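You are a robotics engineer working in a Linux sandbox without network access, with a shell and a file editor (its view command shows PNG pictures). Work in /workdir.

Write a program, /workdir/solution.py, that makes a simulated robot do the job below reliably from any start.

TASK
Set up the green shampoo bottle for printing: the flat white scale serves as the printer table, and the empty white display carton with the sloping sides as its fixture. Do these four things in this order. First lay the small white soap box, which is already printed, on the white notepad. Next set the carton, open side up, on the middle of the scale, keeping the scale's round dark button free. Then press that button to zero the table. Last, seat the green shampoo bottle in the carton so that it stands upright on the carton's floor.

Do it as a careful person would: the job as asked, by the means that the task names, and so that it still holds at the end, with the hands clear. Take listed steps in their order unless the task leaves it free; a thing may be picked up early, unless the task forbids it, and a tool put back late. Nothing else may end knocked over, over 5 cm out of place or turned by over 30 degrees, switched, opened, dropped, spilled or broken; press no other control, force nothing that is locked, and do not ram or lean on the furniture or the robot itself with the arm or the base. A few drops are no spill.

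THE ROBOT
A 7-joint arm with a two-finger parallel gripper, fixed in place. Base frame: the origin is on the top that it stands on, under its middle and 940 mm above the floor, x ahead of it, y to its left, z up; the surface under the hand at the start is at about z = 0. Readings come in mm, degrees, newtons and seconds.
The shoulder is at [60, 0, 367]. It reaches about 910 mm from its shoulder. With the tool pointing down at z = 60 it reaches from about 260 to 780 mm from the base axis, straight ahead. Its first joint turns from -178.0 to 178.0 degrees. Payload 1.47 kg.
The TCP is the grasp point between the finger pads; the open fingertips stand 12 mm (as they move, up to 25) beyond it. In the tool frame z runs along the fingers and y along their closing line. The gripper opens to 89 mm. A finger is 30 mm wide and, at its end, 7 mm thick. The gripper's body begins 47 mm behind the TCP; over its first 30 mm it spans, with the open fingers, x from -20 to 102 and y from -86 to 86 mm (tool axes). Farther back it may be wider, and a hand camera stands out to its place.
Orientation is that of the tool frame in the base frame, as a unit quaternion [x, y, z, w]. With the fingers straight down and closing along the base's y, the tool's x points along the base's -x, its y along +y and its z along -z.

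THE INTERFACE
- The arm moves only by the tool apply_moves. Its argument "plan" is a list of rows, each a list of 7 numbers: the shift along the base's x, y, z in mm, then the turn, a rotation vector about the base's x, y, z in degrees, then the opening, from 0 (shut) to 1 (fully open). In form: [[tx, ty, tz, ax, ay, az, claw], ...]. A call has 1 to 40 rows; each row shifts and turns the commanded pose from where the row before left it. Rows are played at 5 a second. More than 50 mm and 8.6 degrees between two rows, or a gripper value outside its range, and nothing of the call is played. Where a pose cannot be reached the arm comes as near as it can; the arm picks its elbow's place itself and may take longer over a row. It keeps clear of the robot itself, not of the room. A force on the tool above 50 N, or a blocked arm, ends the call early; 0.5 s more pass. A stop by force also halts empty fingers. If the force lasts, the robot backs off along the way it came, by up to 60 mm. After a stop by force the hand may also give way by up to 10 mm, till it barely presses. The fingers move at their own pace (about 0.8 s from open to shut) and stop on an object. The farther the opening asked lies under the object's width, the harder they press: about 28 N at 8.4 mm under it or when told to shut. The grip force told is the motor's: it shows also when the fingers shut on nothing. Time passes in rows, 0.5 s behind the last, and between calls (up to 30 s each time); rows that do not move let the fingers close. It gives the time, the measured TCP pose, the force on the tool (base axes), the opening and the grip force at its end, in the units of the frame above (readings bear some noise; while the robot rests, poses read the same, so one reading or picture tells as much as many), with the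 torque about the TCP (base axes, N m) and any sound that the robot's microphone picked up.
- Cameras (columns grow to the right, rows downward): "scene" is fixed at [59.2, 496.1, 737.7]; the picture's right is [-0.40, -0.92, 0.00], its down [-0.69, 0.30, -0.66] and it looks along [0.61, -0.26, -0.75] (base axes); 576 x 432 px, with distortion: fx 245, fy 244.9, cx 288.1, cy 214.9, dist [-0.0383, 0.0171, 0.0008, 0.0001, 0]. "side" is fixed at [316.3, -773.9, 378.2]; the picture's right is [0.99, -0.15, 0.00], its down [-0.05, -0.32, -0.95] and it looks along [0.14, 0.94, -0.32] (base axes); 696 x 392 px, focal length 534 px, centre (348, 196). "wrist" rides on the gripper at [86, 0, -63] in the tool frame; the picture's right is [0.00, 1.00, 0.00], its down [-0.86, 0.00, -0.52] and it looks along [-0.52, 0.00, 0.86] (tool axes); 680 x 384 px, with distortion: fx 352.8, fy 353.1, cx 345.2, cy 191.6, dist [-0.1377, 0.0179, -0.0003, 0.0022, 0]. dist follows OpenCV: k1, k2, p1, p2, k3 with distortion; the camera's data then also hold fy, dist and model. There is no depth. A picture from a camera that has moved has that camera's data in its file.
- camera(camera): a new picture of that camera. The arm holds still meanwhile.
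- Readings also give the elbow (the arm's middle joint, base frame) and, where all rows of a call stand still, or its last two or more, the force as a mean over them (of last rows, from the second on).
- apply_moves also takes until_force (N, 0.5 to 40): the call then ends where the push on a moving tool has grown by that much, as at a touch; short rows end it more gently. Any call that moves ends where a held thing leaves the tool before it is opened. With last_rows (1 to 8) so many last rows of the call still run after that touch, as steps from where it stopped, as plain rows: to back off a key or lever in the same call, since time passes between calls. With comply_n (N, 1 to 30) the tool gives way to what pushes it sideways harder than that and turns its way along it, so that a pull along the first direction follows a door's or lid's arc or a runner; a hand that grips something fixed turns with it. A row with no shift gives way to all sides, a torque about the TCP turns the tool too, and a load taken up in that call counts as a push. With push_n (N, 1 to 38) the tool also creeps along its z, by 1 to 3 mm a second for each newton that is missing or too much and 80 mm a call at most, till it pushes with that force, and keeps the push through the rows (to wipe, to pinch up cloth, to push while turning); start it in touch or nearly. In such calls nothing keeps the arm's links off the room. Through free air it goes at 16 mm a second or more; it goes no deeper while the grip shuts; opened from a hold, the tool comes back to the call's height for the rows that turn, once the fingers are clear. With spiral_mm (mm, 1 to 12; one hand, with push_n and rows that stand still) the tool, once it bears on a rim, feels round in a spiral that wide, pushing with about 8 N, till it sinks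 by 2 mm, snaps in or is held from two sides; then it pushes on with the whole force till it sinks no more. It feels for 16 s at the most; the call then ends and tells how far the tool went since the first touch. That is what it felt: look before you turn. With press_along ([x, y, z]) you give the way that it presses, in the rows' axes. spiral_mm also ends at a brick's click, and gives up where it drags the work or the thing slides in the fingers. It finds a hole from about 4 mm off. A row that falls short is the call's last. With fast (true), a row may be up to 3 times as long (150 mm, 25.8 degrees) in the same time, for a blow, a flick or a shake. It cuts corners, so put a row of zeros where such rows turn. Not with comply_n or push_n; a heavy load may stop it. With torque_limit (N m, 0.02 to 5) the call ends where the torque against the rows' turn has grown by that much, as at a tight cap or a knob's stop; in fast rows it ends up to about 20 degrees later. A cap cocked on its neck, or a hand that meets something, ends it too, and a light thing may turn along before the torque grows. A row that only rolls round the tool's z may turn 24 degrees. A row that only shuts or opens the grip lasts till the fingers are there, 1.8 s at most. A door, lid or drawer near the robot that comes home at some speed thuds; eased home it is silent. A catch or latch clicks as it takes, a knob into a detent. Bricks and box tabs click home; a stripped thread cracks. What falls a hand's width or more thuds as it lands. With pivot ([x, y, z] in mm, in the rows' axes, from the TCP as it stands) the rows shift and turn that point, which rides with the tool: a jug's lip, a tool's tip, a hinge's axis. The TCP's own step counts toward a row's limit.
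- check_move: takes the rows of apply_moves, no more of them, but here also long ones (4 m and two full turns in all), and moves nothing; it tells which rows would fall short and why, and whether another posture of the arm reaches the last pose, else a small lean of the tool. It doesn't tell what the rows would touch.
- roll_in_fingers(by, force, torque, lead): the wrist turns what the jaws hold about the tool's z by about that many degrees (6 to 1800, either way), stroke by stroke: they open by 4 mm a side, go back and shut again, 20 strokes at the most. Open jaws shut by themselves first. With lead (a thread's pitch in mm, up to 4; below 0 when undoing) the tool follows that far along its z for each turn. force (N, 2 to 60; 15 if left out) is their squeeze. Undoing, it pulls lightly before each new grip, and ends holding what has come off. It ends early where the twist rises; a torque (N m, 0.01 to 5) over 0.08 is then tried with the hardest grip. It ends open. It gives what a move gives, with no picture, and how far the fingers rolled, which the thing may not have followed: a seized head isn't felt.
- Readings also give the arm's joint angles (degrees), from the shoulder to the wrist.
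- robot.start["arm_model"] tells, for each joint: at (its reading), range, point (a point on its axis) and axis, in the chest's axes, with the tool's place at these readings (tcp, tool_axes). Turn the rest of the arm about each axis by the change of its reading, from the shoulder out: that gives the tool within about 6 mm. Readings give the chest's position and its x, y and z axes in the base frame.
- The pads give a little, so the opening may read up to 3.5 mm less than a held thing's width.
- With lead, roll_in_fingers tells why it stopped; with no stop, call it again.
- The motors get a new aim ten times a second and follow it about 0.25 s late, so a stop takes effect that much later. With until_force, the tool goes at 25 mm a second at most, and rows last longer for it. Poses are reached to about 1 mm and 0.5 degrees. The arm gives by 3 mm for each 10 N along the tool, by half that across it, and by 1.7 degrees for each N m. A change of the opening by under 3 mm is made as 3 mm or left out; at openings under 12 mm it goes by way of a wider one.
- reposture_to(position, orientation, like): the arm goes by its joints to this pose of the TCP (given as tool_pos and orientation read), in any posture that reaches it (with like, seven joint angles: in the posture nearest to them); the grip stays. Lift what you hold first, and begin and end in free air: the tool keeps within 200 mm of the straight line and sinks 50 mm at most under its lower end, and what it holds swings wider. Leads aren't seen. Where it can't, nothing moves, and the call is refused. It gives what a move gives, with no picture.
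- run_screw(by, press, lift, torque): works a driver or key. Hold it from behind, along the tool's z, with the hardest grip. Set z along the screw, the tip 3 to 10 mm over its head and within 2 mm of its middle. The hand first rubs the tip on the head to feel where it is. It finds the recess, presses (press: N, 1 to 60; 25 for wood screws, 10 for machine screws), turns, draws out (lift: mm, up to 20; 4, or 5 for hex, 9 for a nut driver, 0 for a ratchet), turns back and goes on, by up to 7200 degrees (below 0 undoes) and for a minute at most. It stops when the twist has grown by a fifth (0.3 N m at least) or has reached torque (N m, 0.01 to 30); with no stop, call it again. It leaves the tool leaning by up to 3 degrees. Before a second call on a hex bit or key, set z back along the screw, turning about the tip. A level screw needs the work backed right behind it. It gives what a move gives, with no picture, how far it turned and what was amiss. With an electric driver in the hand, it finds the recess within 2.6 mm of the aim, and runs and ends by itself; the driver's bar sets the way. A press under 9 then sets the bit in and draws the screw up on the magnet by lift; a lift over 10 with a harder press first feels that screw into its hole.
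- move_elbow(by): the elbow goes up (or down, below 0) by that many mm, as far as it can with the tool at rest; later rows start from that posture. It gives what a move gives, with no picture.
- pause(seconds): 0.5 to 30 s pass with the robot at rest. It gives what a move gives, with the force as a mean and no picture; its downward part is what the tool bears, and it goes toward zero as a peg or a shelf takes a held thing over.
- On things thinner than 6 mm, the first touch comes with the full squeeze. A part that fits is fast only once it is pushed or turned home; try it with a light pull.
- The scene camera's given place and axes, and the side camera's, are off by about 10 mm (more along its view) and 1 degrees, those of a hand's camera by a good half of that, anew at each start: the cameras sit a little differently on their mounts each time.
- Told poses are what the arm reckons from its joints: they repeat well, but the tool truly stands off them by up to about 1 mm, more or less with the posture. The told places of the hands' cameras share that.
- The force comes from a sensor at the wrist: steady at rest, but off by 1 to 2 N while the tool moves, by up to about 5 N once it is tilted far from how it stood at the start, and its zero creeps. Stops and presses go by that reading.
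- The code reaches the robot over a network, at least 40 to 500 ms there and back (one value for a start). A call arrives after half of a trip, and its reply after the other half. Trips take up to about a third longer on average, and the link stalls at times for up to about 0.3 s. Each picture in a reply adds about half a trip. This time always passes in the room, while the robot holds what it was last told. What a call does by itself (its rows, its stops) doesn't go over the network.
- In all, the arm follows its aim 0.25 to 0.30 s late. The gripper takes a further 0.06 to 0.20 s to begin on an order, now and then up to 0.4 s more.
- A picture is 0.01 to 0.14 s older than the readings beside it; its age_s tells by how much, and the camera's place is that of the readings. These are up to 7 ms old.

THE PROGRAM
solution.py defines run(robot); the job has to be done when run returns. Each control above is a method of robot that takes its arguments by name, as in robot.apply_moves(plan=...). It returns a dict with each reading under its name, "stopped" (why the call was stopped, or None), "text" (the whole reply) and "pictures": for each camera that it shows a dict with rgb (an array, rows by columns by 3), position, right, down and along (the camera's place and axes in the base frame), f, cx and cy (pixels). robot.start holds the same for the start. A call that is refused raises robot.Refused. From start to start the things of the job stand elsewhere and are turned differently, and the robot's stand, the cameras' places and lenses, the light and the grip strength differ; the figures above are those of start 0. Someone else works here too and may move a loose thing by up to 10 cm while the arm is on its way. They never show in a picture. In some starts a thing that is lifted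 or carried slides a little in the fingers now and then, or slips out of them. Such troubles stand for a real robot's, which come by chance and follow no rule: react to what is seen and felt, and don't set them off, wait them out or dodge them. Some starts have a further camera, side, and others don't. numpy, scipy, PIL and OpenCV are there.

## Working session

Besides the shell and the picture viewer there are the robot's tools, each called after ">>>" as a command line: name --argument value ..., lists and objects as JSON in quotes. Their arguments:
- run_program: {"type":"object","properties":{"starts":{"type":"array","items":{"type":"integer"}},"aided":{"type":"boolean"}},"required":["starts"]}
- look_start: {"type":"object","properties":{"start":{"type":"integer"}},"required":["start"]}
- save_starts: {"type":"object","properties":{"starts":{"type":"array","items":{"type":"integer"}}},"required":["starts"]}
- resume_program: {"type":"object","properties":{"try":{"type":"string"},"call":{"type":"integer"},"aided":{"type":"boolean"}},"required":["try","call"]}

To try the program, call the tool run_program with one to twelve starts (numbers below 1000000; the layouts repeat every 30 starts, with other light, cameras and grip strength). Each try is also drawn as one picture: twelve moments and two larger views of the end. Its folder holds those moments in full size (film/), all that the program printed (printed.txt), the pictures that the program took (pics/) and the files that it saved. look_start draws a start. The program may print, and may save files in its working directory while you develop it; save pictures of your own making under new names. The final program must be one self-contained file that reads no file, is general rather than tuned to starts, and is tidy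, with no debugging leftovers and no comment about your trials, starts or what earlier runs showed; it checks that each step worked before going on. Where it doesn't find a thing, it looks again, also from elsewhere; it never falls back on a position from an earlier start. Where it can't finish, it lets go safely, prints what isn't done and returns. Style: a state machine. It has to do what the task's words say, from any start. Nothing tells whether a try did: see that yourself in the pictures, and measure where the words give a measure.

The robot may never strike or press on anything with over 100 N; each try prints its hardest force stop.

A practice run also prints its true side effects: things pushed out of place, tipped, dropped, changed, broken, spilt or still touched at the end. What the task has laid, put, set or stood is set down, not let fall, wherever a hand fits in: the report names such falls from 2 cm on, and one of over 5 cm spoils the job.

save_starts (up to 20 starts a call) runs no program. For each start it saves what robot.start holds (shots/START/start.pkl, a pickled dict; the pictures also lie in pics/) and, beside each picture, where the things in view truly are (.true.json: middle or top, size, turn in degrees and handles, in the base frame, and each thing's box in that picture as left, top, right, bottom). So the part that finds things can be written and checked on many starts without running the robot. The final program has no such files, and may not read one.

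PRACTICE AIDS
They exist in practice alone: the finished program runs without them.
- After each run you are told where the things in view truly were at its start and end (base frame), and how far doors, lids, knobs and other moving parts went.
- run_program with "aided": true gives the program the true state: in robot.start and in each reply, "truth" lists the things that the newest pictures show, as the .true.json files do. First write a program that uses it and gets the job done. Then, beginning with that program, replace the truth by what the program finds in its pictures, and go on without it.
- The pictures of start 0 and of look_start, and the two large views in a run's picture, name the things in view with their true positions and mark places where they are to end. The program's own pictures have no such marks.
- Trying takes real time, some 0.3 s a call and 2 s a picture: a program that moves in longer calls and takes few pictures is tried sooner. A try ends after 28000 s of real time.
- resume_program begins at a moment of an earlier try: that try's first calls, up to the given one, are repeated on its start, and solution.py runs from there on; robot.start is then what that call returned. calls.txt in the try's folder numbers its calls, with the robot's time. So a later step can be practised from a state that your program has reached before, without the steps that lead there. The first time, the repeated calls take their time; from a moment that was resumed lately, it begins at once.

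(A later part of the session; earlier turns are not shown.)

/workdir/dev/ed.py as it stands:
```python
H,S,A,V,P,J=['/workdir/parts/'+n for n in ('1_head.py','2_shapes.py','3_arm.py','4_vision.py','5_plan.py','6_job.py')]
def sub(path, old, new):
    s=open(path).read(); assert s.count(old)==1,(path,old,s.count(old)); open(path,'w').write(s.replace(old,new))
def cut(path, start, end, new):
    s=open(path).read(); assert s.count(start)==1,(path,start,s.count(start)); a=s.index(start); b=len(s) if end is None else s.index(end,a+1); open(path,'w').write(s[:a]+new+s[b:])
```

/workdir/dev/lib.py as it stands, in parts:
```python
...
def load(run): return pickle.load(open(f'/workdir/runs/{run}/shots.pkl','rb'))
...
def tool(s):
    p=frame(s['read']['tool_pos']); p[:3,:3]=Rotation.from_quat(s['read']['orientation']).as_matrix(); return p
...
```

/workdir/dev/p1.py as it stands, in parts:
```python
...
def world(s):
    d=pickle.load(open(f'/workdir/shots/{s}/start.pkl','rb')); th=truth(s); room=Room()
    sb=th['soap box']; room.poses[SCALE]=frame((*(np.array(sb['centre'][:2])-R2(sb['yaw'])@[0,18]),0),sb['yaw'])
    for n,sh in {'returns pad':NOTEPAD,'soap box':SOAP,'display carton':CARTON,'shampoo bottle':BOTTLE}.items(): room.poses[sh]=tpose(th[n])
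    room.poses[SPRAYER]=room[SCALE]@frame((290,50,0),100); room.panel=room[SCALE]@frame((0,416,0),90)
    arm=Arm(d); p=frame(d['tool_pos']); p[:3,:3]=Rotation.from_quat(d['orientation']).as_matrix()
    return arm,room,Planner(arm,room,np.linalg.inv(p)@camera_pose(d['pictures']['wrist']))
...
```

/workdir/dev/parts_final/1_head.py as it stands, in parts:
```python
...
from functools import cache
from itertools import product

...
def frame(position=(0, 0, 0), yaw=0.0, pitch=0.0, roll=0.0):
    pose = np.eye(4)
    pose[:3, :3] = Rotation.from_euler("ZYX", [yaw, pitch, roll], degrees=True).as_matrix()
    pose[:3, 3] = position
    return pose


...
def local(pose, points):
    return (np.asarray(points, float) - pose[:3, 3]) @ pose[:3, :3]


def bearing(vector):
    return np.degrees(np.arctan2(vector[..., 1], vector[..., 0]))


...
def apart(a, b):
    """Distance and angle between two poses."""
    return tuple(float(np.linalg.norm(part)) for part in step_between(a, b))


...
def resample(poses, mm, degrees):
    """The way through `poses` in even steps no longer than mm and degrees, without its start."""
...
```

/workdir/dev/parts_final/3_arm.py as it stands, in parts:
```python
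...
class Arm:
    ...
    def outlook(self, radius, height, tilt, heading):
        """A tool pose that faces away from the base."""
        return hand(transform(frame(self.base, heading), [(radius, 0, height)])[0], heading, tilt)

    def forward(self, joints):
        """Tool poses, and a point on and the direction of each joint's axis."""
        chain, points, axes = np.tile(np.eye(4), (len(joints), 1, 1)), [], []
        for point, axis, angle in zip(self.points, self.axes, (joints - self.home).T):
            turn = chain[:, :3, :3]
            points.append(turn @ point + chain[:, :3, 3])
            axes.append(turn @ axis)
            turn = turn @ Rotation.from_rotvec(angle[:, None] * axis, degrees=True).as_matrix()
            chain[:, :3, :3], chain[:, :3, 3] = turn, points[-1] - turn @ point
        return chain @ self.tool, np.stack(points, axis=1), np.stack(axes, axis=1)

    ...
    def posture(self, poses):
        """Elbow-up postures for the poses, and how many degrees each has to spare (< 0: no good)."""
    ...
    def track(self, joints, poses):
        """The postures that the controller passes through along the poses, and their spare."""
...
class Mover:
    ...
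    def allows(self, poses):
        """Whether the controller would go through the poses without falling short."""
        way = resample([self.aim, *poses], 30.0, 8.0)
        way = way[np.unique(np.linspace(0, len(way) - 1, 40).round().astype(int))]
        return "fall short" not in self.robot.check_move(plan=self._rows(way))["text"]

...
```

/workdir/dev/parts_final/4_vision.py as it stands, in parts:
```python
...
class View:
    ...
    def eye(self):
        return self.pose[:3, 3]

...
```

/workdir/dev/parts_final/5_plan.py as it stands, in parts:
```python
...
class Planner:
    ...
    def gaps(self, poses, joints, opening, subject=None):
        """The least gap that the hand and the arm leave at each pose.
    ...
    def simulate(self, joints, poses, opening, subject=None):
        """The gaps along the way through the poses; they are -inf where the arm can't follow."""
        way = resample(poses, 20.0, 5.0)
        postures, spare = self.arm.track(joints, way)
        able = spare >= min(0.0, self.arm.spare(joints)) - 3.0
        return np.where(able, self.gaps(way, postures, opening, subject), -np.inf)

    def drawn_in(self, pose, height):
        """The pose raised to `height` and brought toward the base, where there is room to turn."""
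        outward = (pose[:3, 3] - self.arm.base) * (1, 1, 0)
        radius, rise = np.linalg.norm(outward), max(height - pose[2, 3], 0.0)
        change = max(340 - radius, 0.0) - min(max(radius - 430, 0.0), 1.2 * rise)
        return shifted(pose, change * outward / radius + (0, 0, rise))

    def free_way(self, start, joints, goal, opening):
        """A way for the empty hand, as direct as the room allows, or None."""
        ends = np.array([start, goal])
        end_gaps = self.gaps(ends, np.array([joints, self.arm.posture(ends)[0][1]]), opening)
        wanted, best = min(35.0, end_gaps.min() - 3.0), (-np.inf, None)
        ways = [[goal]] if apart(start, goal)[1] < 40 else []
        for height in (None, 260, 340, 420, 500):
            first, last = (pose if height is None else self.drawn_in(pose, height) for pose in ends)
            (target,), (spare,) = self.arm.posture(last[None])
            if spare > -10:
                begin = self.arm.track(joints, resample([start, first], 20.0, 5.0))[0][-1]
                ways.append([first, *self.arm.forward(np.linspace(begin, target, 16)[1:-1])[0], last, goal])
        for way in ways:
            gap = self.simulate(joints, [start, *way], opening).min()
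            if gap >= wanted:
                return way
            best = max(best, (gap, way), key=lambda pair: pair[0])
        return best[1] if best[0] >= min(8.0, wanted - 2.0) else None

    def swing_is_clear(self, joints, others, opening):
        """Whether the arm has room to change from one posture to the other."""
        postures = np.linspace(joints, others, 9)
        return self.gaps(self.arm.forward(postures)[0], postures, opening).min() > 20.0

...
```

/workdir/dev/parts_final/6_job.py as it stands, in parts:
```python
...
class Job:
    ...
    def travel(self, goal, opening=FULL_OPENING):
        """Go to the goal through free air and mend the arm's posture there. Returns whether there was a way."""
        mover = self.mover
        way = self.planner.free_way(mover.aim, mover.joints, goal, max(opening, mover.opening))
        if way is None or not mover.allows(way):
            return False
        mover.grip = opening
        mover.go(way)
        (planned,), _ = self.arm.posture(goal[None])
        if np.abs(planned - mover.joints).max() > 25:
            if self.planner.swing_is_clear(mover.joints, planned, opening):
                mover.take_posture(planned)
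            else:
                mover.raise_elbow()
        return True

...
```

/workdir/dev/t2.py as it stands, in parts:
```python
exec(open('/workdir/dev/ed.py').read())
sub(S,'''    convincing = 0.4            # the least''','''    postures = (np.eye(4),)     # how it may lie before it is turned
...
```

```bash
cd /workdir && cat parts/2_shapes.py; cat dev/p1.py dev/lib.py dev/wrap.py
```

```text
# ---------------------------------------------------------------- the things

@dataclass
class Cue:
    """Points on a thing that should show as edges (x, y, z and a direction) or in a tint (x, y, z)."""
    kind: str
    weight: float
    points: np.ndarray


@dataclass
class Grasp:
    """A way to hold a thing: the tool's pose in the thing's frame."""
    pose: np.ndarray
    width: float
    opening: float
    cost: float

    @property
    def release(self):
        """The opening that lets go of it."""
        return min(self.width + 24.0, self.opening)


def trace(corners, step=9.0, closed=True):
    """Edge points along the line through the corners."""
    corners = np.array(corners, float)
    points = []
    for a, b in zip(corners, np.roll(corners, -1, axis=0) if closed else corners[1:]):
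        count = max(round(np.linalg.norm(b - a) / step), 1)
        points += [(*(a + (i + 0.5) / count * (b - a)), *unit(b - a)) for i in range(count)]
    return np.array(points)


def rectangle(centre, width, depth, radius=0.0, step=9.0):
    corners = []
    for quarter, (i, j) in enumerate(((1, 1), (-1, 1), (-1, -1), (1, -1))):
        for angle in np.radians(90 * quarter + np.linspace(0, 90, 4 if radius else 1)):
            corners.append((i * (width / 2 - radius) + radius * np.cos(angle),
                            j * (depth / 2 - radius) + radius * np.sin(angle), 0.0))
    return trace(np.add(corners, centre), step)


def circle(centre, radius, count=12):
    angles = np.linspace(0, 2 * np.pi, count, endpoint=False)
    outward = np.c_[np.cos(angles), np.sin(angles), np.zeros(count)]
    return np.c_[centre + radius * outward, np.cross((0, 0, 1), outward)]


def lattice(xs, ys, zs):
    return np.array([(x, y, z) for x in xs for y in ys for z in zs], float)


def block(size):
    return Box.between((-size[0] / 2, -size[1] / 2, 0), (size[0] / 2, size[1] / 2, size[2]))


def pinch(spot, heading, tilt, width, opening, cost=0.0):
    """A grasp whose finger pads lie over `spot` and reach down as far as it."""
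    lean = np.radians(tilt)
    above = tip_length(width) * np.cos(lean) + FINGER_HALF_WIDTH * abs(np.sin(lean))
    pose = hand(np.add(spot, (0, 0, above)), heading, tilt)
    pads = (tip_length(width) - 15.0) * pose[:3, 2] * (1, 1, 0)
    return Grasp(shifted(pose, -pads), width, opening, cost + 0.2 * abs(tilt))


class Shape:
    """A kind of thing, in its own frame: the origin under its middle, z up."""
    name = ""
    size = (0.0, 0.0, 0.0)
    solids = ()
    marks = ()                  # its cues
    floor = 0.0                 # the height at which it bears other things
    balance = (0.0, 0.0)        # where its weight acts
    rests_on = ()               # the things that it may be found on
    support = None              # the thing that the job puts it on
    flat = False                # whether the fingers may work right above it
    wariness = 4.0              # extra room that the arm leaves round it
    yaws = range(0, 360, 5)     # the turns that a search tries
    postures = (np.eye(4),)     # how it may lie before it is turned
    convincing = 0.4            # the least match that counts as having found it
    touch = 4.0                 # the force that tells that it has been set down
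    sag = 14.0                  # how far it may sink in the fingers on its way

    def __str__(self):
        return self.name

    def form(self, pose):
        """The shape that describes the thing best when it has this pose."""
        return self

    def cues(self, eye):
        """What the thing shows to a camera at `eye`, before anything is hidden."""
        return self.marks

    def grasps(self):
        """The ways to hold it."""
        raise NotImplementedError

    def seats(self):
        """Good poses for it in its support's frame, each with a cost."""
        raise NotImplementedError

    def misfit(self, seat):
        """How badly it sits at a pose in its support's frame; up to 1 is well."""
        raise NotImplementedError

    def hidden(self, eye, points):
        """Which of its own points the thing hides from `eye`."""
        return hidden_by(self.solids, eye, points)

    def corners(self):
        x, y, z = self.size
        return lattice((-x / 2, x / 2), (-y / 2, y / 2), (0, z))

    def middle(self, pose):
        return transform(pose, [(0, 0, self.size[2] / 2)])[0]


class Scale(Shape):
    name, size, floor, flat = "scale", (170.0, 220.0, 18.0), 18.0, True
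    solids = (block(size),)
    yaws = range(0, 360, 3)
    convincing = 0.45
    pan = (0.0, 18.0, 18.0)
    button, button_radius = (55.0, -86.0, 21.0), 8.8
    display, display_size = (0.0, -86.0, 18.0), (61.5, 23.5)
    marks = (Cue("edge", 0.6, rectangle((0, 0, 16), 170, 220, 22, step=12)),
             Cue("edge", 0.25, rectangle(display, *display_size, step=7)),
             Cue("edge", 0.15, circle(np.subtract(button, (0, 0, 1.5)), button_radius)))


class Notepad(Shape):
    name, size, floor, flat = "notepad", (105.0, 148.0, 6.0), 6.0, True
    solids = (block(size),)
    yaws = range(0, 360, 4)
    convincing = 0.45
    marks = (Cue("edge", 0.65, rectangle((0, 0, 5), 105, 148)),
             Cue("red", 0.35, lattice(np.linspace(-46, 46, 12), [70], [6])))


SCALE, NOTEPAD = Scale(), Notepad()


class Soap(Shape):
    name, size = "soap box", (92.0, 62.0, 34.0)
    solids = (block(size),)
    rests_on, support = (SCALE, NOTEPAD), NOTEPAD
    yaws = range(0, 360, 6)
    touch = 10.0
    balls = np.c_[lattice((-38, -13, 13, 38), (-23, 0, 23), (8, 26)), np.full(24, 8.0)]
    marks = (Cue("edge", 0.5, rectangle((0, 0, 32.5), 90, 59.5, step=6)),
             Cue("edge", 0.2, rectangle((0, 0, 1), 90, 59.5)),
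             Cue("edge", 0.1, trace([(-42, -18, 34), (42, -18, 34)], closed=False)),
             Cue("blue", 0.2, np.r_[lattice(np.linspace(-40, 40, 9), (-20, -26), [34]),
                                    lattice(np.linspace(-28, 28, 9), [-2], [34])]))

    def grasps(self):
        return [pinch((0, 0, 7), heading, tilt, 62.0, FULL_OPENING)
                for heading in (0, 180) for tilt in (0, -15, 15, -30, 30, -45, 45)]

    def margin(self, seat):
        """How far inside the notepad's edges it lies."""
        return (np.array(NOTEPAD.size[:2]) / 2 - np.abs(transform(seat, self.corners())[:, :2])).min()

    def seats(self):
        seats = [frame((x, y, NOTEPAD.floor), yaw) for yaw in range(0, 360, 15)
                 for x, y in ((0, 0), (0, 16), (0, -16), (10, 0), (-10, 0))]
        return [(seat, np.hypot(*seat[:2, 3]) + 2 * max(20 - self.margin(seat), 0))
                for seat in seats if self.margin(seat) > 4]

    def misfit(self, seat):
        return 1.0 - self.margin(seat) / 6.0


class Carton(Shape):
    name, size, floor, balance = "carton", (122.0, 182.0, 95.0), 3.0, (0.0, 22.0)
    rests_on, support = (SCALE, NOTEPAD), SCALE
    yaws = range(0, 360, 4)
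    sag = 23.0
    outline = block(size)
    rim = ((-89.5, -60.0, 56.0, 89.5), (16.5, 22.0, 93.5, 94.5))     # a side wall's height along y

    def __init__(self):
        self.solids = [Box.between((-61, -91, 0), (61, 91, self.floor)),
                       Box.between((-61, 88, 0), (61, 91, 96)), Box.between((-61, -91, 0), (61, -88, 18))]
        for x in (-59.5, 59.5):
            slope = frame((x, -60, 22), roll=31.8)
            self.solids += [Box.between((x - 1.5, -91, 0), (x + 1.5, 91, 20)),
                            Box.between((x - 1.5, 56, 0), (x + 1.5, 91, 94)),
                            Box.between((-1.5, 0, -24), (1.5, 136, 0)).placed(slope),
                            Box.between((-1.5, 72, -62), (1.5, 136, 0)).placed(slope)]
        spots = [(x, y) for x in (-55, 55) for y in np.linspace(-85, 85, 8)]
        spots += [(x, y) for x in (-33, -11, 11, 33) for y in (-85, 85)]
        self.balls = np.array([(x, y, z, 7) for x, y in spots
                               for z in np.linspace(7, np.interp(y, *self.rim) - 6, 3)])
        side = np.transpose(self.rim)
        rim = [(59.5, y, z) for y, z in side] + [(-59.5, y, z) for y, z in side[::-1]]
        self.marks = (Cue("edge", 0.65, trace(rim)), Cue("edge", 0.35, rectangle((0, 0, 2), 119, 179, step=12)))

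    def hidden(self, eye, points):
        return hidden_by(self.solids, eye, points, 12.0)

    def grasps(self):
        walls = [((x, 89.5, 62), (0, 180), abs(x) / 10) for x in (0, -25, 25)]
        walls += [((x, y, z), (-90, 90), cost) for x in (-59.5, 59.5) for y, z, cost in ((62, 60, 1), (25, 44, 2))]
        return [pinch(spot, heading, tilt, 3.0, 40.0, cost) for spot, headings, cost in walls
                for heading in headings for tilt in (0, -15, 15, -30, 30, -45, 45)]

    def seats(self):
        return [(frame(SCALE.pan, yaw + off), 3.0 * abs(off)) for yaw in (90, -90) for off in (0, 10, -10)]

    def misfit(self, seat):
        beside = self.outline.distance(local(seat, SCALE.button) * (1, 1, 0)) - SCALE.button_radius
        return max(np.linalg.norm(seat[:3, 3] - SCALE.pan) / 9.0, 1.0 + (15.0 - beside) / 10.0)


SOAP, CARTON = Soap(), Carton()


def flanks(eye, profile, step=6.0):
    """Edge points of a round thing's two sides as they are seen from `eye`; the profile lists (radius, z)."""
    spread = np.degrees(np.arccos(min(profile[0][0] / max(np.hypot(eye[0], eye[1]), 1.0), 1.0)))
    sides = [transform(frame(yaw=bearing(eye) + turn), [(radius, 0, z) for radius, z in profile])
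             for turn in (spread, -spread)]
    return np.concatenate([trace(side, step, closed=False) for side in sides])


class Bottle(Shape):
    name, size, wariness = "shampoo bottle", (58.0, 45.0, 182.0), 8.0
    solids = (Box.between((-29, -29, -20), (29, 29, 146), 26.0), Box.between((-12, -12, 120), (12, 12, 184), 9.0))
    rests_on, support = (SCALE, NOTEPAD, CARTON), CARTON
    yaws = (0,)
    convincing = 0.5
    touch = 6.0
    balls = np.r_[np.c_[circle((0, 0, 9), 20, 8)[:, :3], np.full(8, 9.0)],
                  [(0, 0, z, 29) for z in (30, 52, 74, 96, 118)]]
    top = circle((0, 0, 181.5), 11.8, 16)
    marks = (Cue("olive", 0.3, np.concatenate([circle((0, 0, z), 8.5, 6)[:, :3] for z in (156, 168, 179)])),
             Cue("green", 0.2, np.concatenate([circle((0, 0, z), 18, 4)[:, :3] for z in range(20, 130, 15)])))

    def form(self, pose):
        return FALLEN_BOTTLE if pose[2, 2] < 0.94 else BOTTLE

    def cues(self, eye):
        return (Cue("edge", 0.5, np.r_[self.top, flanks(eye, ((12, 151), (12, 181)))]), *self.marks)

    def hidden(self, eye, points):
        return np.zeros(len(points), bool)

    def grasps(self):
        return [pinch((0, 0, 151), heading, tilt, 24.0, 58.0, 10.0 * (tilt < 0))
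                for heading in np.arange(0, 360, 7.5) for tilt in (0, 15, 30, 45, 60, 70, -15, -30, -45)]

    def seats(self):
        return [(frame((0, 0, CARTON.floor), yaw), 0.0) for yaw in range(0, 360, 15)]

    def misfit(self, seat):
        return np.abs(seat[:2, 3] / (22.0, 35.0)).max()


class FallenBottle(Bottle):
    """The shampoo bottle when it lies or leans somewhere after a slip."""
    yaws = range(0, 360, 8)
    convincing = 0.57
    postures = tuple(frame((0, 0, height), pitch=tilt) @ frame((0, 0, -91))
                     for height, tilt in ((23, 90), (42, 87), (66, 76), (85, 55), (100, 35)))
    body = np.concatenate([circle((0, 0, z), 16, 4)[:, :3] for z in range(12, 130, 12)])

    def cues(self, eye):
        ends = np.r_[circle((0, 0, 2), 24, 20), self.top]
        return (Cue("edge", 0.3, flanks(eye, ((27, 6), (28, 124), (14, 146)), 9.0)),
                Cue("edge", 0.15, flanks(eye, ((12, 154), (12, 181)))),
                Cue("edge", 0.15, ends[unit(ends[:, :2]) @ unit(eye[:2]) > 0.3]),
                Cue("olive", 0.2, self.marks[0].points), Cue("green", 0.2, self.body))

    def grasps(self):
        """By the cap, with the fingers coming from the side that lies uppermost."""
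        return [pinch((-5, 0, 151), heading + skew, tilt, 24.0, 58.0, abs(skew) / 2) for skew in (0, -15, 15)
                for heading, tilt in ((180, -35), (180, -45), (180, -55), (180, -65), (0, 75), (0, 85))]

    def righting(self, pose, spin):
        """The poses by which it is stood up over its foot, and turned by `spin` as it rises."""
        axis, radius = pose[:3, 2], self.size[1] / 2
        turn = angle_between(axis, UP) * unit(np.cross(axis, UP))
        poses = []
        for share in np.linspace(0.0, 1.0, 17):
            risen = shifted(pose, share * radius * axis * (1, 1, 0))
            risen[:3, :3] = (Rotation.from_rotvec(spin * share ** 2 * UP, degrees=True)
                             * Rotation.from_rotvec(share * turn, degrees=True)).as_matrix() @ pose[:3, :3]
            poses.append(shifted(risen, (8.0 + radius * (np.hypot(*risen[:2, 2]) - np.hypot(*axis[:2]))) * UP))
        return np.array(poses)

    def misfit(self, seat):
        return np.inf


class Sprayer(Shape):
    """The tall spray bottle. It is looked for only so that the arm keeps away from it."""
    name, size, wariness = "spray bottle", (111.0, 58.0, 270.0), 14.0
    solids = (Box.between((-56, -30, -20), (56, 30, 200), 24.0), Box.between((-72, -20, 180), (72, 20, 274), 12.0))
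    yaws = range(0, 360, 10)
    convincing = 0.55
    marks = (Cue("edge", 0.25, rectangle((0, 0, 3), 104, 56, 24)),
             Cue("dark", 0.15, rectangle((0, 0, 0), 130, 80, 36, step=20)[:, :3]),
             Cue("white", 0.25, np.r_[lattice((-40, 0, 40), (-14, 14), (24, 64, 104)),
                                      lattice((-45, -25, -5, 15), (-5, 5), [258])]),
             Cue("deep green", 0.35, np.r_[lattice((-8, 8), (-8, 8), (198, 208)), lattice([-64], (-3, 3), [254])]))

    def hidden(self, eye, points):
        return (points[:, 2] < 10) & hidden_by(self.solids[:1], eye, points, 15.0)


BOTTLE, FALLEN_BOTTLE, SPRAYER = Bottle(), FallenBottle(), Sprayer()
exec(open('/workdir/dev/lib.py').read())
sys.path.insert(0,'/workdir/dev'); from tr import truth,R2
def world(s):
    d=pickle.load(open(f'/workdir/shots/{s}/start.pkl','rb')); th=truth(s); room=Room()
    sb=th['soap box']; room.poses[SCALE]=frame((*(np.array(sb['centre'][:2])-R2(sb['yaw'])@[0,18]),0),sb['yaw'])
    for n,sh in {'returns pad':NOTEPAD,'soap box':SOAP,'display carton':CARTON,'shampoo bottle':BOTTLE}.items(): room.poses[sh]=tpose(th[n])
    room.poses[SPRAYER]=room[SCALE]@frame((290,50,0),100); room.panel=room[SCALE]@frame((0,416,0),90)
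    arm=Arm(d); p=frame(d['tool_pos']); p[:3,:3]=Rotation.from_quat(d['orientation']).as_matrix()
    return arm,room,Planner(arm,room,np.linalg.inv(p)@camera_pose(d['pictures']['wrist']))
def tilt(p): return round(np.degrees(np.arcsin(p[2,0])))
if __name__=='__main__':
  for s in eval(sys.argv[1]):
    arm,room,pl=world(s); q=arm.posture(hand((450,0,400),0,20)[None])[0][0]; o=f'{s:2d}'
    for sh in (SOAP,CARTON,BOTTLE):
        t0=time.time(); seats=sh.seats()
        if sh is CARTON: seats=[(st,c+10*(room[SCALE]@st)[:3,1]@unit(room[BOTTLE][:3,3]-room[SCALE][:3,3])) for st,c in seats]
        tr=next(pl.transfers(sh,room[sh.support],seats,q),None)
        if tr is None: o+=f' | {sh} NONE {time.time()-t0:.0f}s'; continue
        st,en=room[sh]@tr.grasp.pose,room[sh.support]@tr.seat@tr.grasp.pose; (a,b),sp=arm.posture(np.array([st,en])); g=pl.gaps(np.array([st,en]),np.array([a,b]),tr.grasp.opening,sh)
        w=np.array(next(pl.carry_ways(sh,tr.grasp,st,a,en)))@np.linalg.inv(tr.grasp.pose)
        o+=f' | {sh.name[:4]} {time.time()-t0:.0f}s t{tilt(tr.grasp.pose)} gap{g.round()} sp{sp.round()} h{w[:,2,3].max():.0f}'
        if sh is SOAP: o+=f' m{SOAP.margin(tr.seat):.0f}'
        if sh is CARTON: o+=f' y{bearing(tr.seat[:3,0]):.0f}'
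        room.poses[sh]=room[sh.support]@tr.seat
        wo=pl.way_out(en,b,tr.grasp.release,sh,sh.middle(room[sh]))
        if wo is None: o+=' NOWAYOUT'
        assert room.misfit(sh)<1,(sh,room.misfit(sh))
        assert apart(room.settled(sh,room[sh]),room[sh])[0]<.1
        if sh is CARTON:
            pr=next(pl.presses(q),None); o+=' press '+('NONE' if pr is None else str(tilt(pr[0])))
    print(o,flush=True)
import sys,pickle,time,glob,os
exec(''.join(open('/workdir/parts/'+n).read() for n in ('1_head.py','2_shapes.py','3_arm.py','4_vision.py','5_plan.py')))
np.set_printoptions(precision=2,suppress=True,linewidth=220)
NAMES={'scale':SCALE,'notepad':NOTEPAD,'soap box':SOAP,'carton':CARTON,'shampoo bottle':BOTTLE,'spray bottle':SPRAYER}
def load(run): return pickle.load(open(f'/workdir/runs/{run}/shots.pkl','rb'))
def tpose(t): return frame((*t['centre'][:2],t['foot_top_z'][0]),t['yaw'])
def tool(s):
    p=frame(s['read']['tool_pos']); p[:3,:3]=Rotation.from_quat(s['read']['orientation']).as_matrix(); return p
def mkview(s,mount=np.eye(4)): return View(s['pic'],mount,tool(s),float(np.clip(s['read']['opening'],0,89)))
def known(s): return {NAMES[k]:tpose(t) for k,t in s['known'].items() if k in NAMES and 'yaw' in t and 'foot_top_z' in t}
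def err(p,t,sym=360):
    d=p[:3,3]-t[:3,3]; a=(bearing(p[:3,0])-bearing(t[:3,0])+sym/2)%sym-sym/2
    return f'd {d.round(1)} yaw {a:5.1f} tilt {np.degrees(np.arccos(min(p[2,2],1))):.1f}'
def draw(v,items,gain=1.4):
    im=np.clip(255*(v.rgb/255*gain)**.75,0,255).astype(np.uint8)[...,::-1].copy(); im[v.clear==0]//=2
    for sh,p,col in items:
        eye=local(p,v.eye)
        for c in sh.cues(eye):
            h=sh.hidden(eye,c.points[:,:3])
            if h.all(): continue
            for u in v.project(transform(p,c.points[~h,:3])):
                if np.abs(u).max()<3000: cv2.circle(im,(int(u[0]*16),int(u[1]*16)),14,col,-1,cv2.LINE_AA,4)
    return im
def mosaic(ims,cols,w,out='/workdir/dev/m1.png'):
    ims=[cv2.resize(i,(w,int(w*i.shape[0]/i.shape[1])),interpolation=cv2.INTER_AREA) for i in ims]
    while len(ims)%cols: ims.append(ims[0]*0)
    cv2.imwrite(out,np.vstack([np.hstack(ims[i:i+cols]) for i in range(0,len(ims),cols)]))
RUNS=['005_start0','006_start1','006_start3','006_start5','006_start6','006_start10']
def rview(s): return mkview(s,s['mount'])
def rroom(s):
    r=Room(); r.poses={NAMES[k]:v for k,v in s['room'].items()}; r.panel=s['panel']; return r
def show(items,cols=3,w=640,gain=1.3,raw=False):
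    ims=[]; cache={}
    for run,i in items:
        if run not in cache: cache[run]=load(run)
        s=cache[run][i]; v=rview(s); K=known(s)
        im=draw(v,[] if raw else [(NAMES[k],p,(0,255,255)) for k,p in s['room'].items() if local(v.pose,p[:3,3])[2]>20],gain)
        cv2.putText(im,f'{run} #{i} {s["tag"]}',(5,20),0,.6,(0,255,0),1); ims.append(im)
    mosaic(ims,cols,w)


# ======== dev wrapper
import pickle, time, traceback
TRUE={'kitchen scale':SCALE,'returns pad':NOTEPAD,'soap box':SOAP,'display carton':CARTON,'shampoo bottle':BOTTLE,'spray bottle':SPRAYER}
class D: shots=[]; raw={}; state=''; f=None; job=None; rob=None; moved={}
def L(*a):
    t=D.job.mover.reading['time'] if D.job else 0
    D.f.write(f'{t:6.1f} '+' '.join(str(x) for x in a).replace("the force on the tool changed by as much as was asked; the commanded pose now lies on the row's line, as far along as the tool got",'touch')+'\n'); D.f.flush()
def note(truth):
    for t in truth or []:
        if t['name'] in TRUE and 'centre' in t:
            sh=TRUE[t['name']]; old=D.raw.get(sh); D.raw[sh]=t
            if old and (np.abs(np.subtract(old['centre'],t['centre'])).max()>3): L('   [truth]',sh,old['centre'],old.get('yaw'),'->',t['centre'],t.get('yaw'),'tilt',t.get('tilt'))
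def verr(sh,p):
    t=D.raw.get(sh)
    if not t: return ''
    return f"err {(sh.middle(p)-t['centre']).round().astype(int)} {'' if sh is BOTTLE or 'yaw' not in t else round(wrap(bearing(p[:3,0])-t['yaw']))}"
def _picture(self):
    r=self.robot.camera(camera='wrist'); note(r.get('truth')); p=dict(r['pictures']['wrist'])
    D.shots.append(dict(tag=f'{D.state} {D.job.subject or ""}',pic=p,truth=r.get('truth'),known={str(k):v for k,v in D.raw.items()},room={str(k):v for k,v in D.job.room.poses.items()},mount=D.job.eyes.mount,panel=D.job.room.panel,read={k:v for k,v in self.reading.items() if k not in('pictures','truth')}))
    return p
Mover.picture=_picture
def patch(cls,name,after):
    f=getattr(cls,name)
    def g(self,*a,**k):
        r=f(self,*a,**k); after(self,r,*a,**k); return r
    setattr(cls,name,g)
def _find(self,r,sh,views):
    p=self.room[sh]; m=Match(sh,p,views,self.room.screens(sh))
    L(f'   find {sh} #{len(D.shots)-1} n{len(views)} {r} m {m(p[None],1.8)[0]:.2f} cov {m.cover:.2f} at',p[:3,3].round().astype(int),verr(sh,p))
patch(Eyes,'find',_find)
patch(Eyes,'candidates',lambda s,r,sh,views,*a: len(views)>3 and L(f'   cands {sh}',[(p[:3,3].round().astype(int).tolist(),round(m,2)) for p,m in r][:3],verr(sh,r[0][0]) if r else ''))
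patch(Eyes,'align',lambda s,r,views,g: L('   align',r,s.mount[:3,3].round(1),Rotation.from_matrix(s.mount[:3,:3]).as_rotvec(degrees=True).round(2),verr(SCALE,s.room[SCALE]) if r else ''))
patch(Eyes,'take_stock',lambda s,r,views: L('   panel',None if s.room.panel is None or SCALE not in s.room else (local(s.room.panel,s.room[SCALE][:3,3])[0].round(),round(wrap(bearing(s.room.panel[:3,0])-bearing(s.room[SCALE][:3,0])),1))))
patch(Mover,'follow',lambda s,r,poses,**k: r and L('   stop:','touch' if 'changed by as much' in r else r[:140],'dz',(s.pose[2,3]-poses[-1][2,3]).round(1),'F',s.reading['wrist_force'],'open',s.reading['opening']))
patch(Mover,'set_grip',lambda s,r,o: L('   grip',o,'->',s.reading['opening']))
patch(Mover,'take_posture',lambda s,r,j: L('   reposture',s.joints.round()))
patch(Mover,'raise_elbow',lambda s,r: L('   elbow',s.joints.round()))
def _allows(s,r,way):
    if not D.job.holding: return r or L("   way refused by check_move",s.joints.round(),way[-1][:3,3].round())
    g=D.job.transfer.grasp; L('   way',r,[round((p@np.linalg.inv(g.pose))[2,3]) for p in way[::3]],'grasp',g.pose[:3,3].round(),'tilt',round(np.degrees(np.arcsin(g.pose[2,0]))),'J',s.joints.round())
patch(Mover,'allows',_allows)
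def _state(name):
    f=getattr(Job,name)
    def g(self):
        D.state=name
        if name!='choose': L(name.upper(),self.subject or '')
        try: return f(self)
        except Exception as e: L('!! SETBACK',type(e).__name__,e); raise
    setattr(Job,name,g)
for _s in State:
    if _s is not State.END: _state(_s.name.lower())
def run(robot):
    _rp=robot.reposture_to
    def rp(**k):
        try: return _rp(**k)
        except robot.Refused as e: L('   refused reposture',str(e)[:150],D.job.mover.joints.round(),np.round(k['like'])); raise
    try: robot.reposture_to=rp
    except Exception: pass
    D.f=open('dev.txt','w'); note(robot.start.get('truth')); t0=time.process_time()
    try:
        D.job=Job(robot); D.job.run()
    except Exception: L(traceback.format_exc()); raise
    finally:
        L('END done',[str(s) for s in D.job.done],'cpu',round(time.process_time()-t0),'pics',len(D.shots),'setbacks',D.job.setbacks)
        pickle.dump(D.shots,open('shots.pkl','wb'))
```

```bash
cd /workdir && ls runs | tail -40 && head -40 runs/024_start486257/dev.txt; ls runs/024_start486257
```

```text
011_start3
011_start5
012_start16
012_start17
012_start18
012_start19
013_start32
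013_start33
013_start37
013_start38
014_start62
014_start63
014_start67
014_start68
015_start68
016_start68
017_start62
018_start36
018_start40
018_start41
018_start43
019_start20
019_start21
019_start22
019_start23
020_start24
020_start25
020_start26
021_start27
021_start28
021_start29
022_start622031
022_start647121
022_start862732
022_start931788
023_start486257
023_start542676
023_start562441
023_start929415
024_start486257
   0.0 SURVEY 
  16.4    reposture [  0. -30.   0. 103.   0.  64.   0.]
  25.3    reposture [-68. -31.  -0. 103.  -0.  64.   0.]
  37.3    reposture [  0. -30.   0. 122.   0.  68.   0.]
  46.3    reposture [ 77. -29.   2. 122.   1.  68.  -1.]
  46.3    align True [2.3 1.9 5.2] [-0.32  0.44  0.13] 
  46.3    cands spray bottle [([757, -573, 0], 0.78)] 
  46.3    cands shampoo bottle [([669, -302, 0], 0.8)] err [-1 -1  0] 
  46.3    cands carton [([603, -101, 0], 0.58)] err [-1  2  0] -1
  46.3    cands notepad [([139, -342, 0], 0.83), ([17, 427, 0], 0.47)] err [-2 -1  0] 0
  46.3    cands soap box [([627, -564, 0], 0.59), ([36, 521, 0], 0.5), ([69, 499, 0], 0.45)] err [  98 -174  -18] 80
  46.3    cands soap box [([527, -391, 18], 0.67)] err [-2 -1  0] 0
  46.3    panel (np.float64(-417.0), np.float64(89.9))
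  46.3 !! SETBACK Setback no place from which to see the scale
  46.3 RECOVER 
  46.3 PLAN soap box
  46.3 !! SETBACK Setback no place from which to see the notepad
  46.3 RECOVER soap box
  46.3 PLAN soap box
  46.3 !! SETBACK Setback no place from which to see the notepad
  46.3 RECOVER soap box
  46.3 PLAN soap box
  46.3 !! SETBACK Setback no place from which to see the notepad
  46.3 RECOVER soap box
  46.3 PLAN soap box
  46.3 !! SETBACK Setback no place from which to see the notepad
  46.3 RECOVER soap box
  46.3 PLAN soap box
  46.3 !! SETBACK Setback no place from which to see the notepad
  46.3 RECOVER soap box
  46.3 PLAN soap box
  46.3 !! SETBACK Setback no place from which to see the notepad
  46.3 RECOVER soap box
  46.3 PLAN soap box
  46.3 !! SETBACK Setback no place from which to see the notepad
  46.3 RECOVER soap box
  46.3 PLAN soap box
  46.3 !! SETBACK Setback no place from which to see the notepad
  46.3 RECOVER soap box
  46.3 PLAN soap box
calls.txt
dev.txt
film
film.png
pics
printed.txt
shots.pkl
solution.py
```

```bash
cd /workdir && cat > dev/p4.py <<'EOF'
exec(open('/workdir/dev/p1.py').read().split("if __name__")[0])
arm,room,pl=world(17)
sh=load('024_start486257'); print(len(sh)); 
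for s in sh: print(s['tag'],np.round(s['read']['tool_pos']),np.round(s['read']['joint angles']))
print(arm.base, room.panel[:3,3], bearing(room.panel[:3,0]), local(room.panel,arm.base))
s=sh[-1]; start=tool(s); q=np.array(s['read']['joint angles'])
print(pl.gaps(start[None],q[None],89))
for r,h,t in ((320,420,0),(300,420,0),(300,380,0),(280,400,0),(300,450,-10),(300,400,-15),(340,420,0),(320,300,0),(280,300,0)):
    P=np.array([arm.outlook(r,h,t,a) for a in range(-170,171,10)]); J,sp=arm.posture(P)
    print(r,h,t,J[17].round(),sp[17].round(),pl.gaps(P,J,89).round().astype(int))
EOF
python dev/p4.py
```

```text
10
survey  [219. 395. 700.] [ 64. -30.   2. 102.   2.  64.  -2.]
survey  [412. 238. 700.] [ 48. -31.  -8. 103.  -9.  64.   6.]
survey  [485.   0. 700.] [  0. -30.   0. 103.   0.  64.   0.]
survey  [ 412. -238.  700.] [-16. -31. -10. 102. -11.  65.   8.]
survey  [ 220. -394.  700.] [-68. -31.  -0. 103.  -0.  64.   0.]
survey  [ 129. -393.  500.] [-73. -30.  -5. 122.  -4.  68.   3.]
survey  [ 366. -257.  500.] [-52. -30.   9. 122.   6.  69.  -5.]
survey  [460.   0. 500.] [  0. -30.   0. 122.   0.  68.   0.]
survey  [366. 258. 500.] [ 20. -31.  15. 122.  10.  69.  -8.]
survey  [129. 394. 500.] [ 77. -29.   2. 122.   1.  68.  -1.]
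[60.1 -0.1  0. ] [ 810.43 -108.57    0.  ] 44.999999999999986 [-453.86  607.26    0.  ]
[70.93]
320 420 0 [ -0. -31.   0. 130.  -0.  81.  -0.] 49.0 [179 220 222 222 222 222 222 222 222 222 222 222 222 222 222 222 208 157 112  76  52  39  39  52  76 112 131  93  54  14 -17 -13  21  61  99]
300 420 0 [ -0. -35.   0. 133.  -0.  82.  -0.] 46.0 [163 204 204 204 204 204 204 204 204 204 204 204 204 204 204 204 204 172 128  94  71  59  59  71  94 128 115  75  42   4 -34 -29  11  47  82]
300 380 0 [ -0. -35.   0. 140.  -0.  76.  -0.] 39.0 [163 186 186 186 186 186 186 186 186 186 186 186 186 186 186 186 186 163 123  93  71  59  59  71  93 123 115  75  42   4 -34 -29  11  47  82]
280 400 0 [ -0. -40.   0. 139.  -0.  81.  -0.] 40.0 [147 177 177 177 177 177 177 177 177 177 177 177 177 177 177 177 177 177 144 112  90  79  79  90 112 140  99  58  23  -4 -43 -36   1  28  65]
300 450 -10 [ -0. -26.   0. 120.  -0.  96.  -0.] 59.0 [170 211 233 233 233 233 233 233 233 233 233 233 233 233 233 233 216 163 118  83  59  47  47  59  83 118 122  83  51  13 -19 -15  19  56  90]
300 400 -15 [ -0. -22.   0. 125.  -0.  92.  -0.] 54.0 [174 215 222 222 222 222 222 222 222 223 223 223 223 223 223 223 201 150 108  77  54  42  42  54  77 108 126  87  52  19 -10  -7  25  58  94]
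340 420 0 [ -0. -27.   0. 127.  -0.  80.  -0.] 52.0 [195 234 239 239 239 239 239 239 239 239 239 239 239 239 239 239 197 143  95  58  32  19  19  32  58  95 143 106  66  28   2   5  34  72 113]
320 300 0 [ -0. -28.   0. 148.  -0.  60.  -0.] 31.0 [179 183 183 183 183 183 183 183 183 183 183 183 183 183 183 183 183 137  92  56  32  19  19  32  56  92 131  93  54  14 -17 -13  21  61  99]
280 300 0 [ -0. -37.   0. 154.  -0.  63.  -0.] 25.0 [144 144 144 144 144 144 144 144 144 144 144 144 144 144 144 144 144 144 124  92  70  59  59  70  92 124  99  58  23  -4 -43 -36   1  28  65]
```

```bash
cd /workdir && cat > dev/p4.py <<'EOF'
exec(open('/workdir/dev/p1.py').read().split("if __name__")[0])
for s in range(30):
    arm,room,pl=world(s)
    o=f'{s:2d} wall {-local(room.panel,arm.base)[0]:.0f} at {bearing(room.panel[:3,0]):4.0f} '
    for rings in (((425, 700, 44, (-68, -34, 0, 34, 68)), (400, 500, 19, (80, 40, 0, -40, -80))),((425, 760, 52, (-72, -44, -15, 15, 44, 72)), (420, 560, 30, (76, 52, 18, -18, -52, -76)))):
        for r,h,t,b in rings:
            P=np.array([arm.outlook(r,h,t,a) for a in range(min(b),max(b)+1,2)]); J,sp=arm.posture(P)
            o+=f' {pl.gaps(P,J,89).min():5.0f}'
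    print(o)
arm,room,pl=world(17)
for r,h,t in product((270,285,300),(400,450,500),(-5,-10,-15,-20)):
    P=np.array([arm.outlook(r,h,t,a) for a in range(-100,101,5)]); J,sp=arm.posture(P)
    print(r,h,t,J[20].round(),sp[20].round(),pl.gaps(P,J,89).min().round())
EOF
python dev/p4.py
```

```text
 0 wall 604 at   45    162   138   164   139
 1 wall 604 at   45    162   138   164   138
 2 wall 546 at   90    135    87   128    94
 3 wall 546 at   90    134    87   128    94
 4 wall 604 at   45    162   138   164   139
 5 wall 586 at    0    144   120   158   121
 6 wall 604 at   45    162   138   164   139
 7 wall 646 at   90    191   185   164   187
 8 wall 496 at   90     84    37    77    44
 9 wall 496 at   90     84    37    78    44
10 wall 496 at   90     85    37    78    44
11 wall 546 at   90    134    87   127    94
12 wall 596 at   90    184   137   164   144
13 wall 596 at   90    184   137   164   144
14 wall 596 at   90    184   137   164   144
15 wall 586 at    0    144   120   158   121
16 wall 554 at   45    112    89   127    89
17 wall 454 at   45     12   -12    26   -11
18 wall 596 at   90    185   137   164   145
19 wall 604 at   45    162   138   164   138
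20 wall 496 at   90     84    37    78    44
21 wall 604 at   45    162   138   164   139
22 wall 604 at   45    162   138   164   139
23 wall 646 at   90    191   185   164   187
24 wall 546 at   90    135    87   128    94
25 wall 646 at   90    191   185   164   187
26 wall 546 at   90    134    87   127    94
27 wall 486 at    0     44    20    58    21
28 wall 604 at   45    162   138   164   139
29 wall 646 at   90    191   185   164   187
270 400 -5 [ -0. -37.   0. 137.  -0.  86.  -0.] 42.0 54.0
270 400 -10 [ -0. -32.   0. 133.  -0.  90.  -0.] 46.0 58.0
270 400 -15 [ -0. -28.   0. 129.  -0.  93.  -0.] 50.0 61.0
270 400 -20 [ -0. -23.   0. 126.  -0.  97.  -0.] 53.0 62.0
270 450 -5 [ -0. -36.   0. 128.  -0.  93.  -0.] 51.0 54.0
270 450 -10 [ -0. -31.   0. 124.  -0.  97.  -0.] 55.0 58.0
270 450 -15 [ -0. -27.   0. 121.  -0. 101.  -0.] 58.0 61.0
270 450 -20 [ -0. -23.   0. 117.  -0. 105.  -0.] 62.0 65.0
270 500 -5 [ -0. -33.   0. 117.  -0. 101.  -0.] 62.0 54.0
270 500 -10 [ -0. -29.   0. 114.  -0. 105.  -0.] 65.0 58.0
270 500 -15 [ -0. -25.   0. 110.  -0. 109.  -0.] 67.0 61.0
270 500 -20 [ -0. -21.   0. 107.  -0. 113.  -0.] 63.0 65.0
285 400 -5 [ -0. -34.   0. 135.  -0.  84.  -0.] 44.0 66.0
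285 400 -10 [ -0. -29.   0. 131.  -0.  89.  -0.] 48.0 61.0
285 400 -15 [ -0. -25.   0. 127.  -0.  93.  -0.] 52.0 56.0
285 400 -20 [ -0. -20.   0. 123.  -0.  97.  -0.] 56.0 50.0
285 450 -5 [ -0. -33.   0. 126.  -0.  92.  -0.] 53.0 66.0
285 450 -10 [ -0. -28.   0. 122.  -0.  97.  -0.] 57.0 61.0
285 450 -15 [ -0. -24.   0. 118.  -0. 101.  -0.] 61.0 56.0
285 450 -20 [ -0. -20.   0. 115.  -0. 105.  -0.] 64.0 51.0
285 500 -5 [ -0. -31.   0. 116.  -0. 100.  -0.] 63.0 66.0
285 500 -10 [ -0. -26.   0. 112.  -0. 104.  -0.] 67.0 61.0
285 500 -15 [ -0. -22.   0. 108.  -0. 109.  -0.] 67.0 56.0
285 500 -20 [ -0. -18.   0. 105.  -0. 113.  -0.] 63.0 51.0
300 400 -5 [ -0. -31.   0. 132.  -0.  83.  -0.] 47.0 51.0
300 400 -10 [ -0. -26.   0. 129.  -0.  88.  -0.] 50.0 46.0
300 400 -15 [ -0. -22.   0. 125.  -0.  92.  -0.] 54.0 41.0
300 400 -20 [ -0. -17.   0. 121.  -0.  97.  -0.] 58.0 36.0
300 450 -5 [ -0. -30.   0. 124.  -0.  91.  -0.] 55.0 51.0
300 450 -10 [ -0. -26.   0. 120.  -0.  96.  -0.] 59.0 46.0
300 450 -15 [ -0. -21.   0. 116.  -0. 100.  -0.] 63.0 41.0
300 450 -20 [ -0. -17.   0. 112.  -0. 105.  -0.] 67.0 36.0
300 500 -5 [ -0. -28.   0. 114.  -0.  99.  -0.] 65.0 51.0
300 500 -10 [ -0. -23.   0. 110.  -0. 104.  -0.] 69.0 46.0
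300 500 -15 [ -0. -19.   0. 106.  -0. 108.  -0.] 68.0 41.0
300 500 -20 [ -0. -15.   0. 102.  -0. 113.  -0.] 63.0 36.0
```

```bash
cd /workdir && cat > /tmp/e.py <<'EOF'
exec(open('/workdir/dev/ed.py').read())
cut(P,'    def free_way(self','    def swing_is_clear','''    def swings(self, start, joints, goal):
        """Ways to the goal that swing round the base: at one height after another, then with the arm tucked in."""
        (tucked,), _ = self.arm.posture(self.arm.outlook(285, 500, -10, 0)[None])
        for tuck, height in product((False, True), (None, 260, 340, 420, 500)):
            first, last = (pose if height is None else self.drawn_in(pose, height) for pose in (start, goal))
            (target,), (spare,) = self.arm.posture(last[None])
            if spare > -10:
                stops = [self.arm.track(joints, resample([start, first], 20.0, 5.0))[0][-1], target]
                if tuck:
                    stops[1:1] = [np.r_[stop[0], tucked[1:6], stop[6]] for stop in stops]
                postures = np.concatenate([np.linspace(a, b, 16)[1:-1] for a, b in zip(stops, stops[1:])])
                yield [first, *self.arm.forward(postures)[0], last, goal]

    def free_ways(self, start, joints, goal, opening):
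        """Ways for the empty hand: the roomy ones first, as direct as may be, then the tight ones."""
        end_joints = np.array([joints, self.arm.posture(goal[None])[0][0]])
        wanted = min(35.0, self.gaps(np.array([start, goal]), end_joints, opening).min() - 3.0)
        straight, tight = [[goal]] if apart(start, goal)[1] < 40 else [], []
        for way in chain(straight, self.swings(start, joints, goal)):
            gap = self.simulate(joints, [start, *way], opening).min()
            if gap >= wanted:
                yield way
            elif gap >= min(8.0, wanted - 2.0):
                tight.append((gap, way))
        for _, way in sorted(tight, key=lambda pair: -pair[0]):
            yield way

''')
sub(H,'from itertools import product','from itertools import chain, product')
sub(A,'''        chain, points, axes = np.tile(np.eye(4), (len(joints), 1, 1)), [], []
        for point, axis, angle in zip(self.points, self.axes, (joints - self.home).T):
            turn = chain[:, :3, :3]
            points.append(turn @ point + chain[:, :3, 3])''','''        link, points, axes = np.tile(np.eye(4), (len(joints), 1, 1)), [], []
        for point, axis, angle in zip(self.points, self.axes, (joints - self.home).T):
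            turn = link[:, :3, :3]
            points.append(turn @ point + link[:, :3, 3])''')
sub(A,'''            chain[:, :3, :3], chain[:, :3, 3] = turn, points[-1] - turn @ point
        return chain @ self.tool''','''            link[:, :3, :3], link[:, :3, 3] = turn, points[-1] - turn @ point
        return link @ self.tool''')
sub(J,'''        way = self.planner.free_way(mover.aim, mover.joints, goal, max(opening, mover.opening))
        if way is None or not mover.allows(way):
            return False
''','''        ways = self.planner.free_ways(mover.aim, mover.joints, goal, max(opening, mover.opening))
        way = next(filter(mover.allows, ways), None)
        if way is None:
            return False
''')
EOF
python /tmp/e.py; grep -n "free_way\b" -r parts dev/*.py | grep -v solution_final | head
cat > dev/p4.py <<'EOF'
exec(open('/workdir/dev/p1.py').read().split("if __name__")[0])
for r,h,t in ((425,700,44),(410,700,44),(410,730,44),(405,740,44),(400,500,19),(365,570,15),(368,600,18),(362,540,12),(425,760,52),(420,770,52),(415,780,52),(420,560,30),(385,630,27),(385,660,30)):
    arm,room,pl=world(27); room.panel=room.panel@frame((-50,0,0))
    P=np.array([arm.outlook(r,h,t,a) for a in range(-80,81,5)]); J,sp=arm.posture(P); c=P[16]@pl.camera
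    print(r,h,t,J[16].round(),sp[16].round(),'gap',pl.gaps(P,J,89).min().round(),'cam',(c[:3,3]-arm.base).round())
EOF
python dev/p4.py
```

```text
dev/aided_job.py:22:        m=s.m; way=s.pl.free_way(m.aim,m.joints,goal,max(opening,m.opening)); m.grip=opening; m.go(way)
dev/p3.py:32:            if pl.free_way(arm.forward(q[None])[0][0],q,tr.way_out[1],tr.grasp.opening) is None: o+=' NOFREEWAY'
425 700 44 [  0. -30.   0. 103.  -0.  64.   0.] 56.0 gap -6.0 cam [442.  -0. 805.]
410 700 44 [  0. -33.   0. 104.  -0.  65.   0.] 57.0 gap 9.0 cam [427.  -0. 805.]
410 730 44 [  0. -30.   0.  96.  -0.  69.   0.] 61.0 gap 9.0 cam [427.  -0. 835.]
405 740 44 [  0. -29.   0.  94.  -0.  71.   0.] 63.0 gap 14.0 cam [422.  -0. 845.]
400 500 19 [  0. -29.   0. 122.  -0.  68.   0.] 57.0 gap -30.0 cam [460.  -0. 588.]
365 570 15 [  0. -29.   0. 108.  -0.  86.   0.] 71.0 gap -2.0 cam [431.  -0. 654.]
368 600 18 [  0. -28.   0. 104.  -0.  87.   0.] 74.0 gap 0.0 cam [429.  -0. 687.]
362 540 12 [  0. -29.   0. 112.  -0.  85.   0.] 67.0 gap -4.0 cam [432.  -0. 620.]
425 760 52 [  0. -30.   0.  97.  -0.  61.   0.] 53.0 gap 8.0 cam [427.  -0. 866.]
420 770 52 [  0. -30.   0.  95.  -0.  63.   0.] 55.0 gap 13.0 cam [422.  -0. 876.]
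415 780 52 [  0. -29.   0.  92.  -0.  65.   0.] 57.0 gap 18.0 cam [417.  -0. 886.]
420 560 30 [  0. -31.   0. 119.  -0.  62.   0.] 54.0 gap -29.0 cam [462.  -0. 658.]
385 630 27 [  0. -30.   0. 104.  -0.  79.   0.] 71.0 gap 0.0 cam [432.  -0. 726.]
385 660 30 [  0. -30.   0. 100.  -0.  80.   0.] 70.0 gap 6.0 cam [427.  -0. 758.]
```

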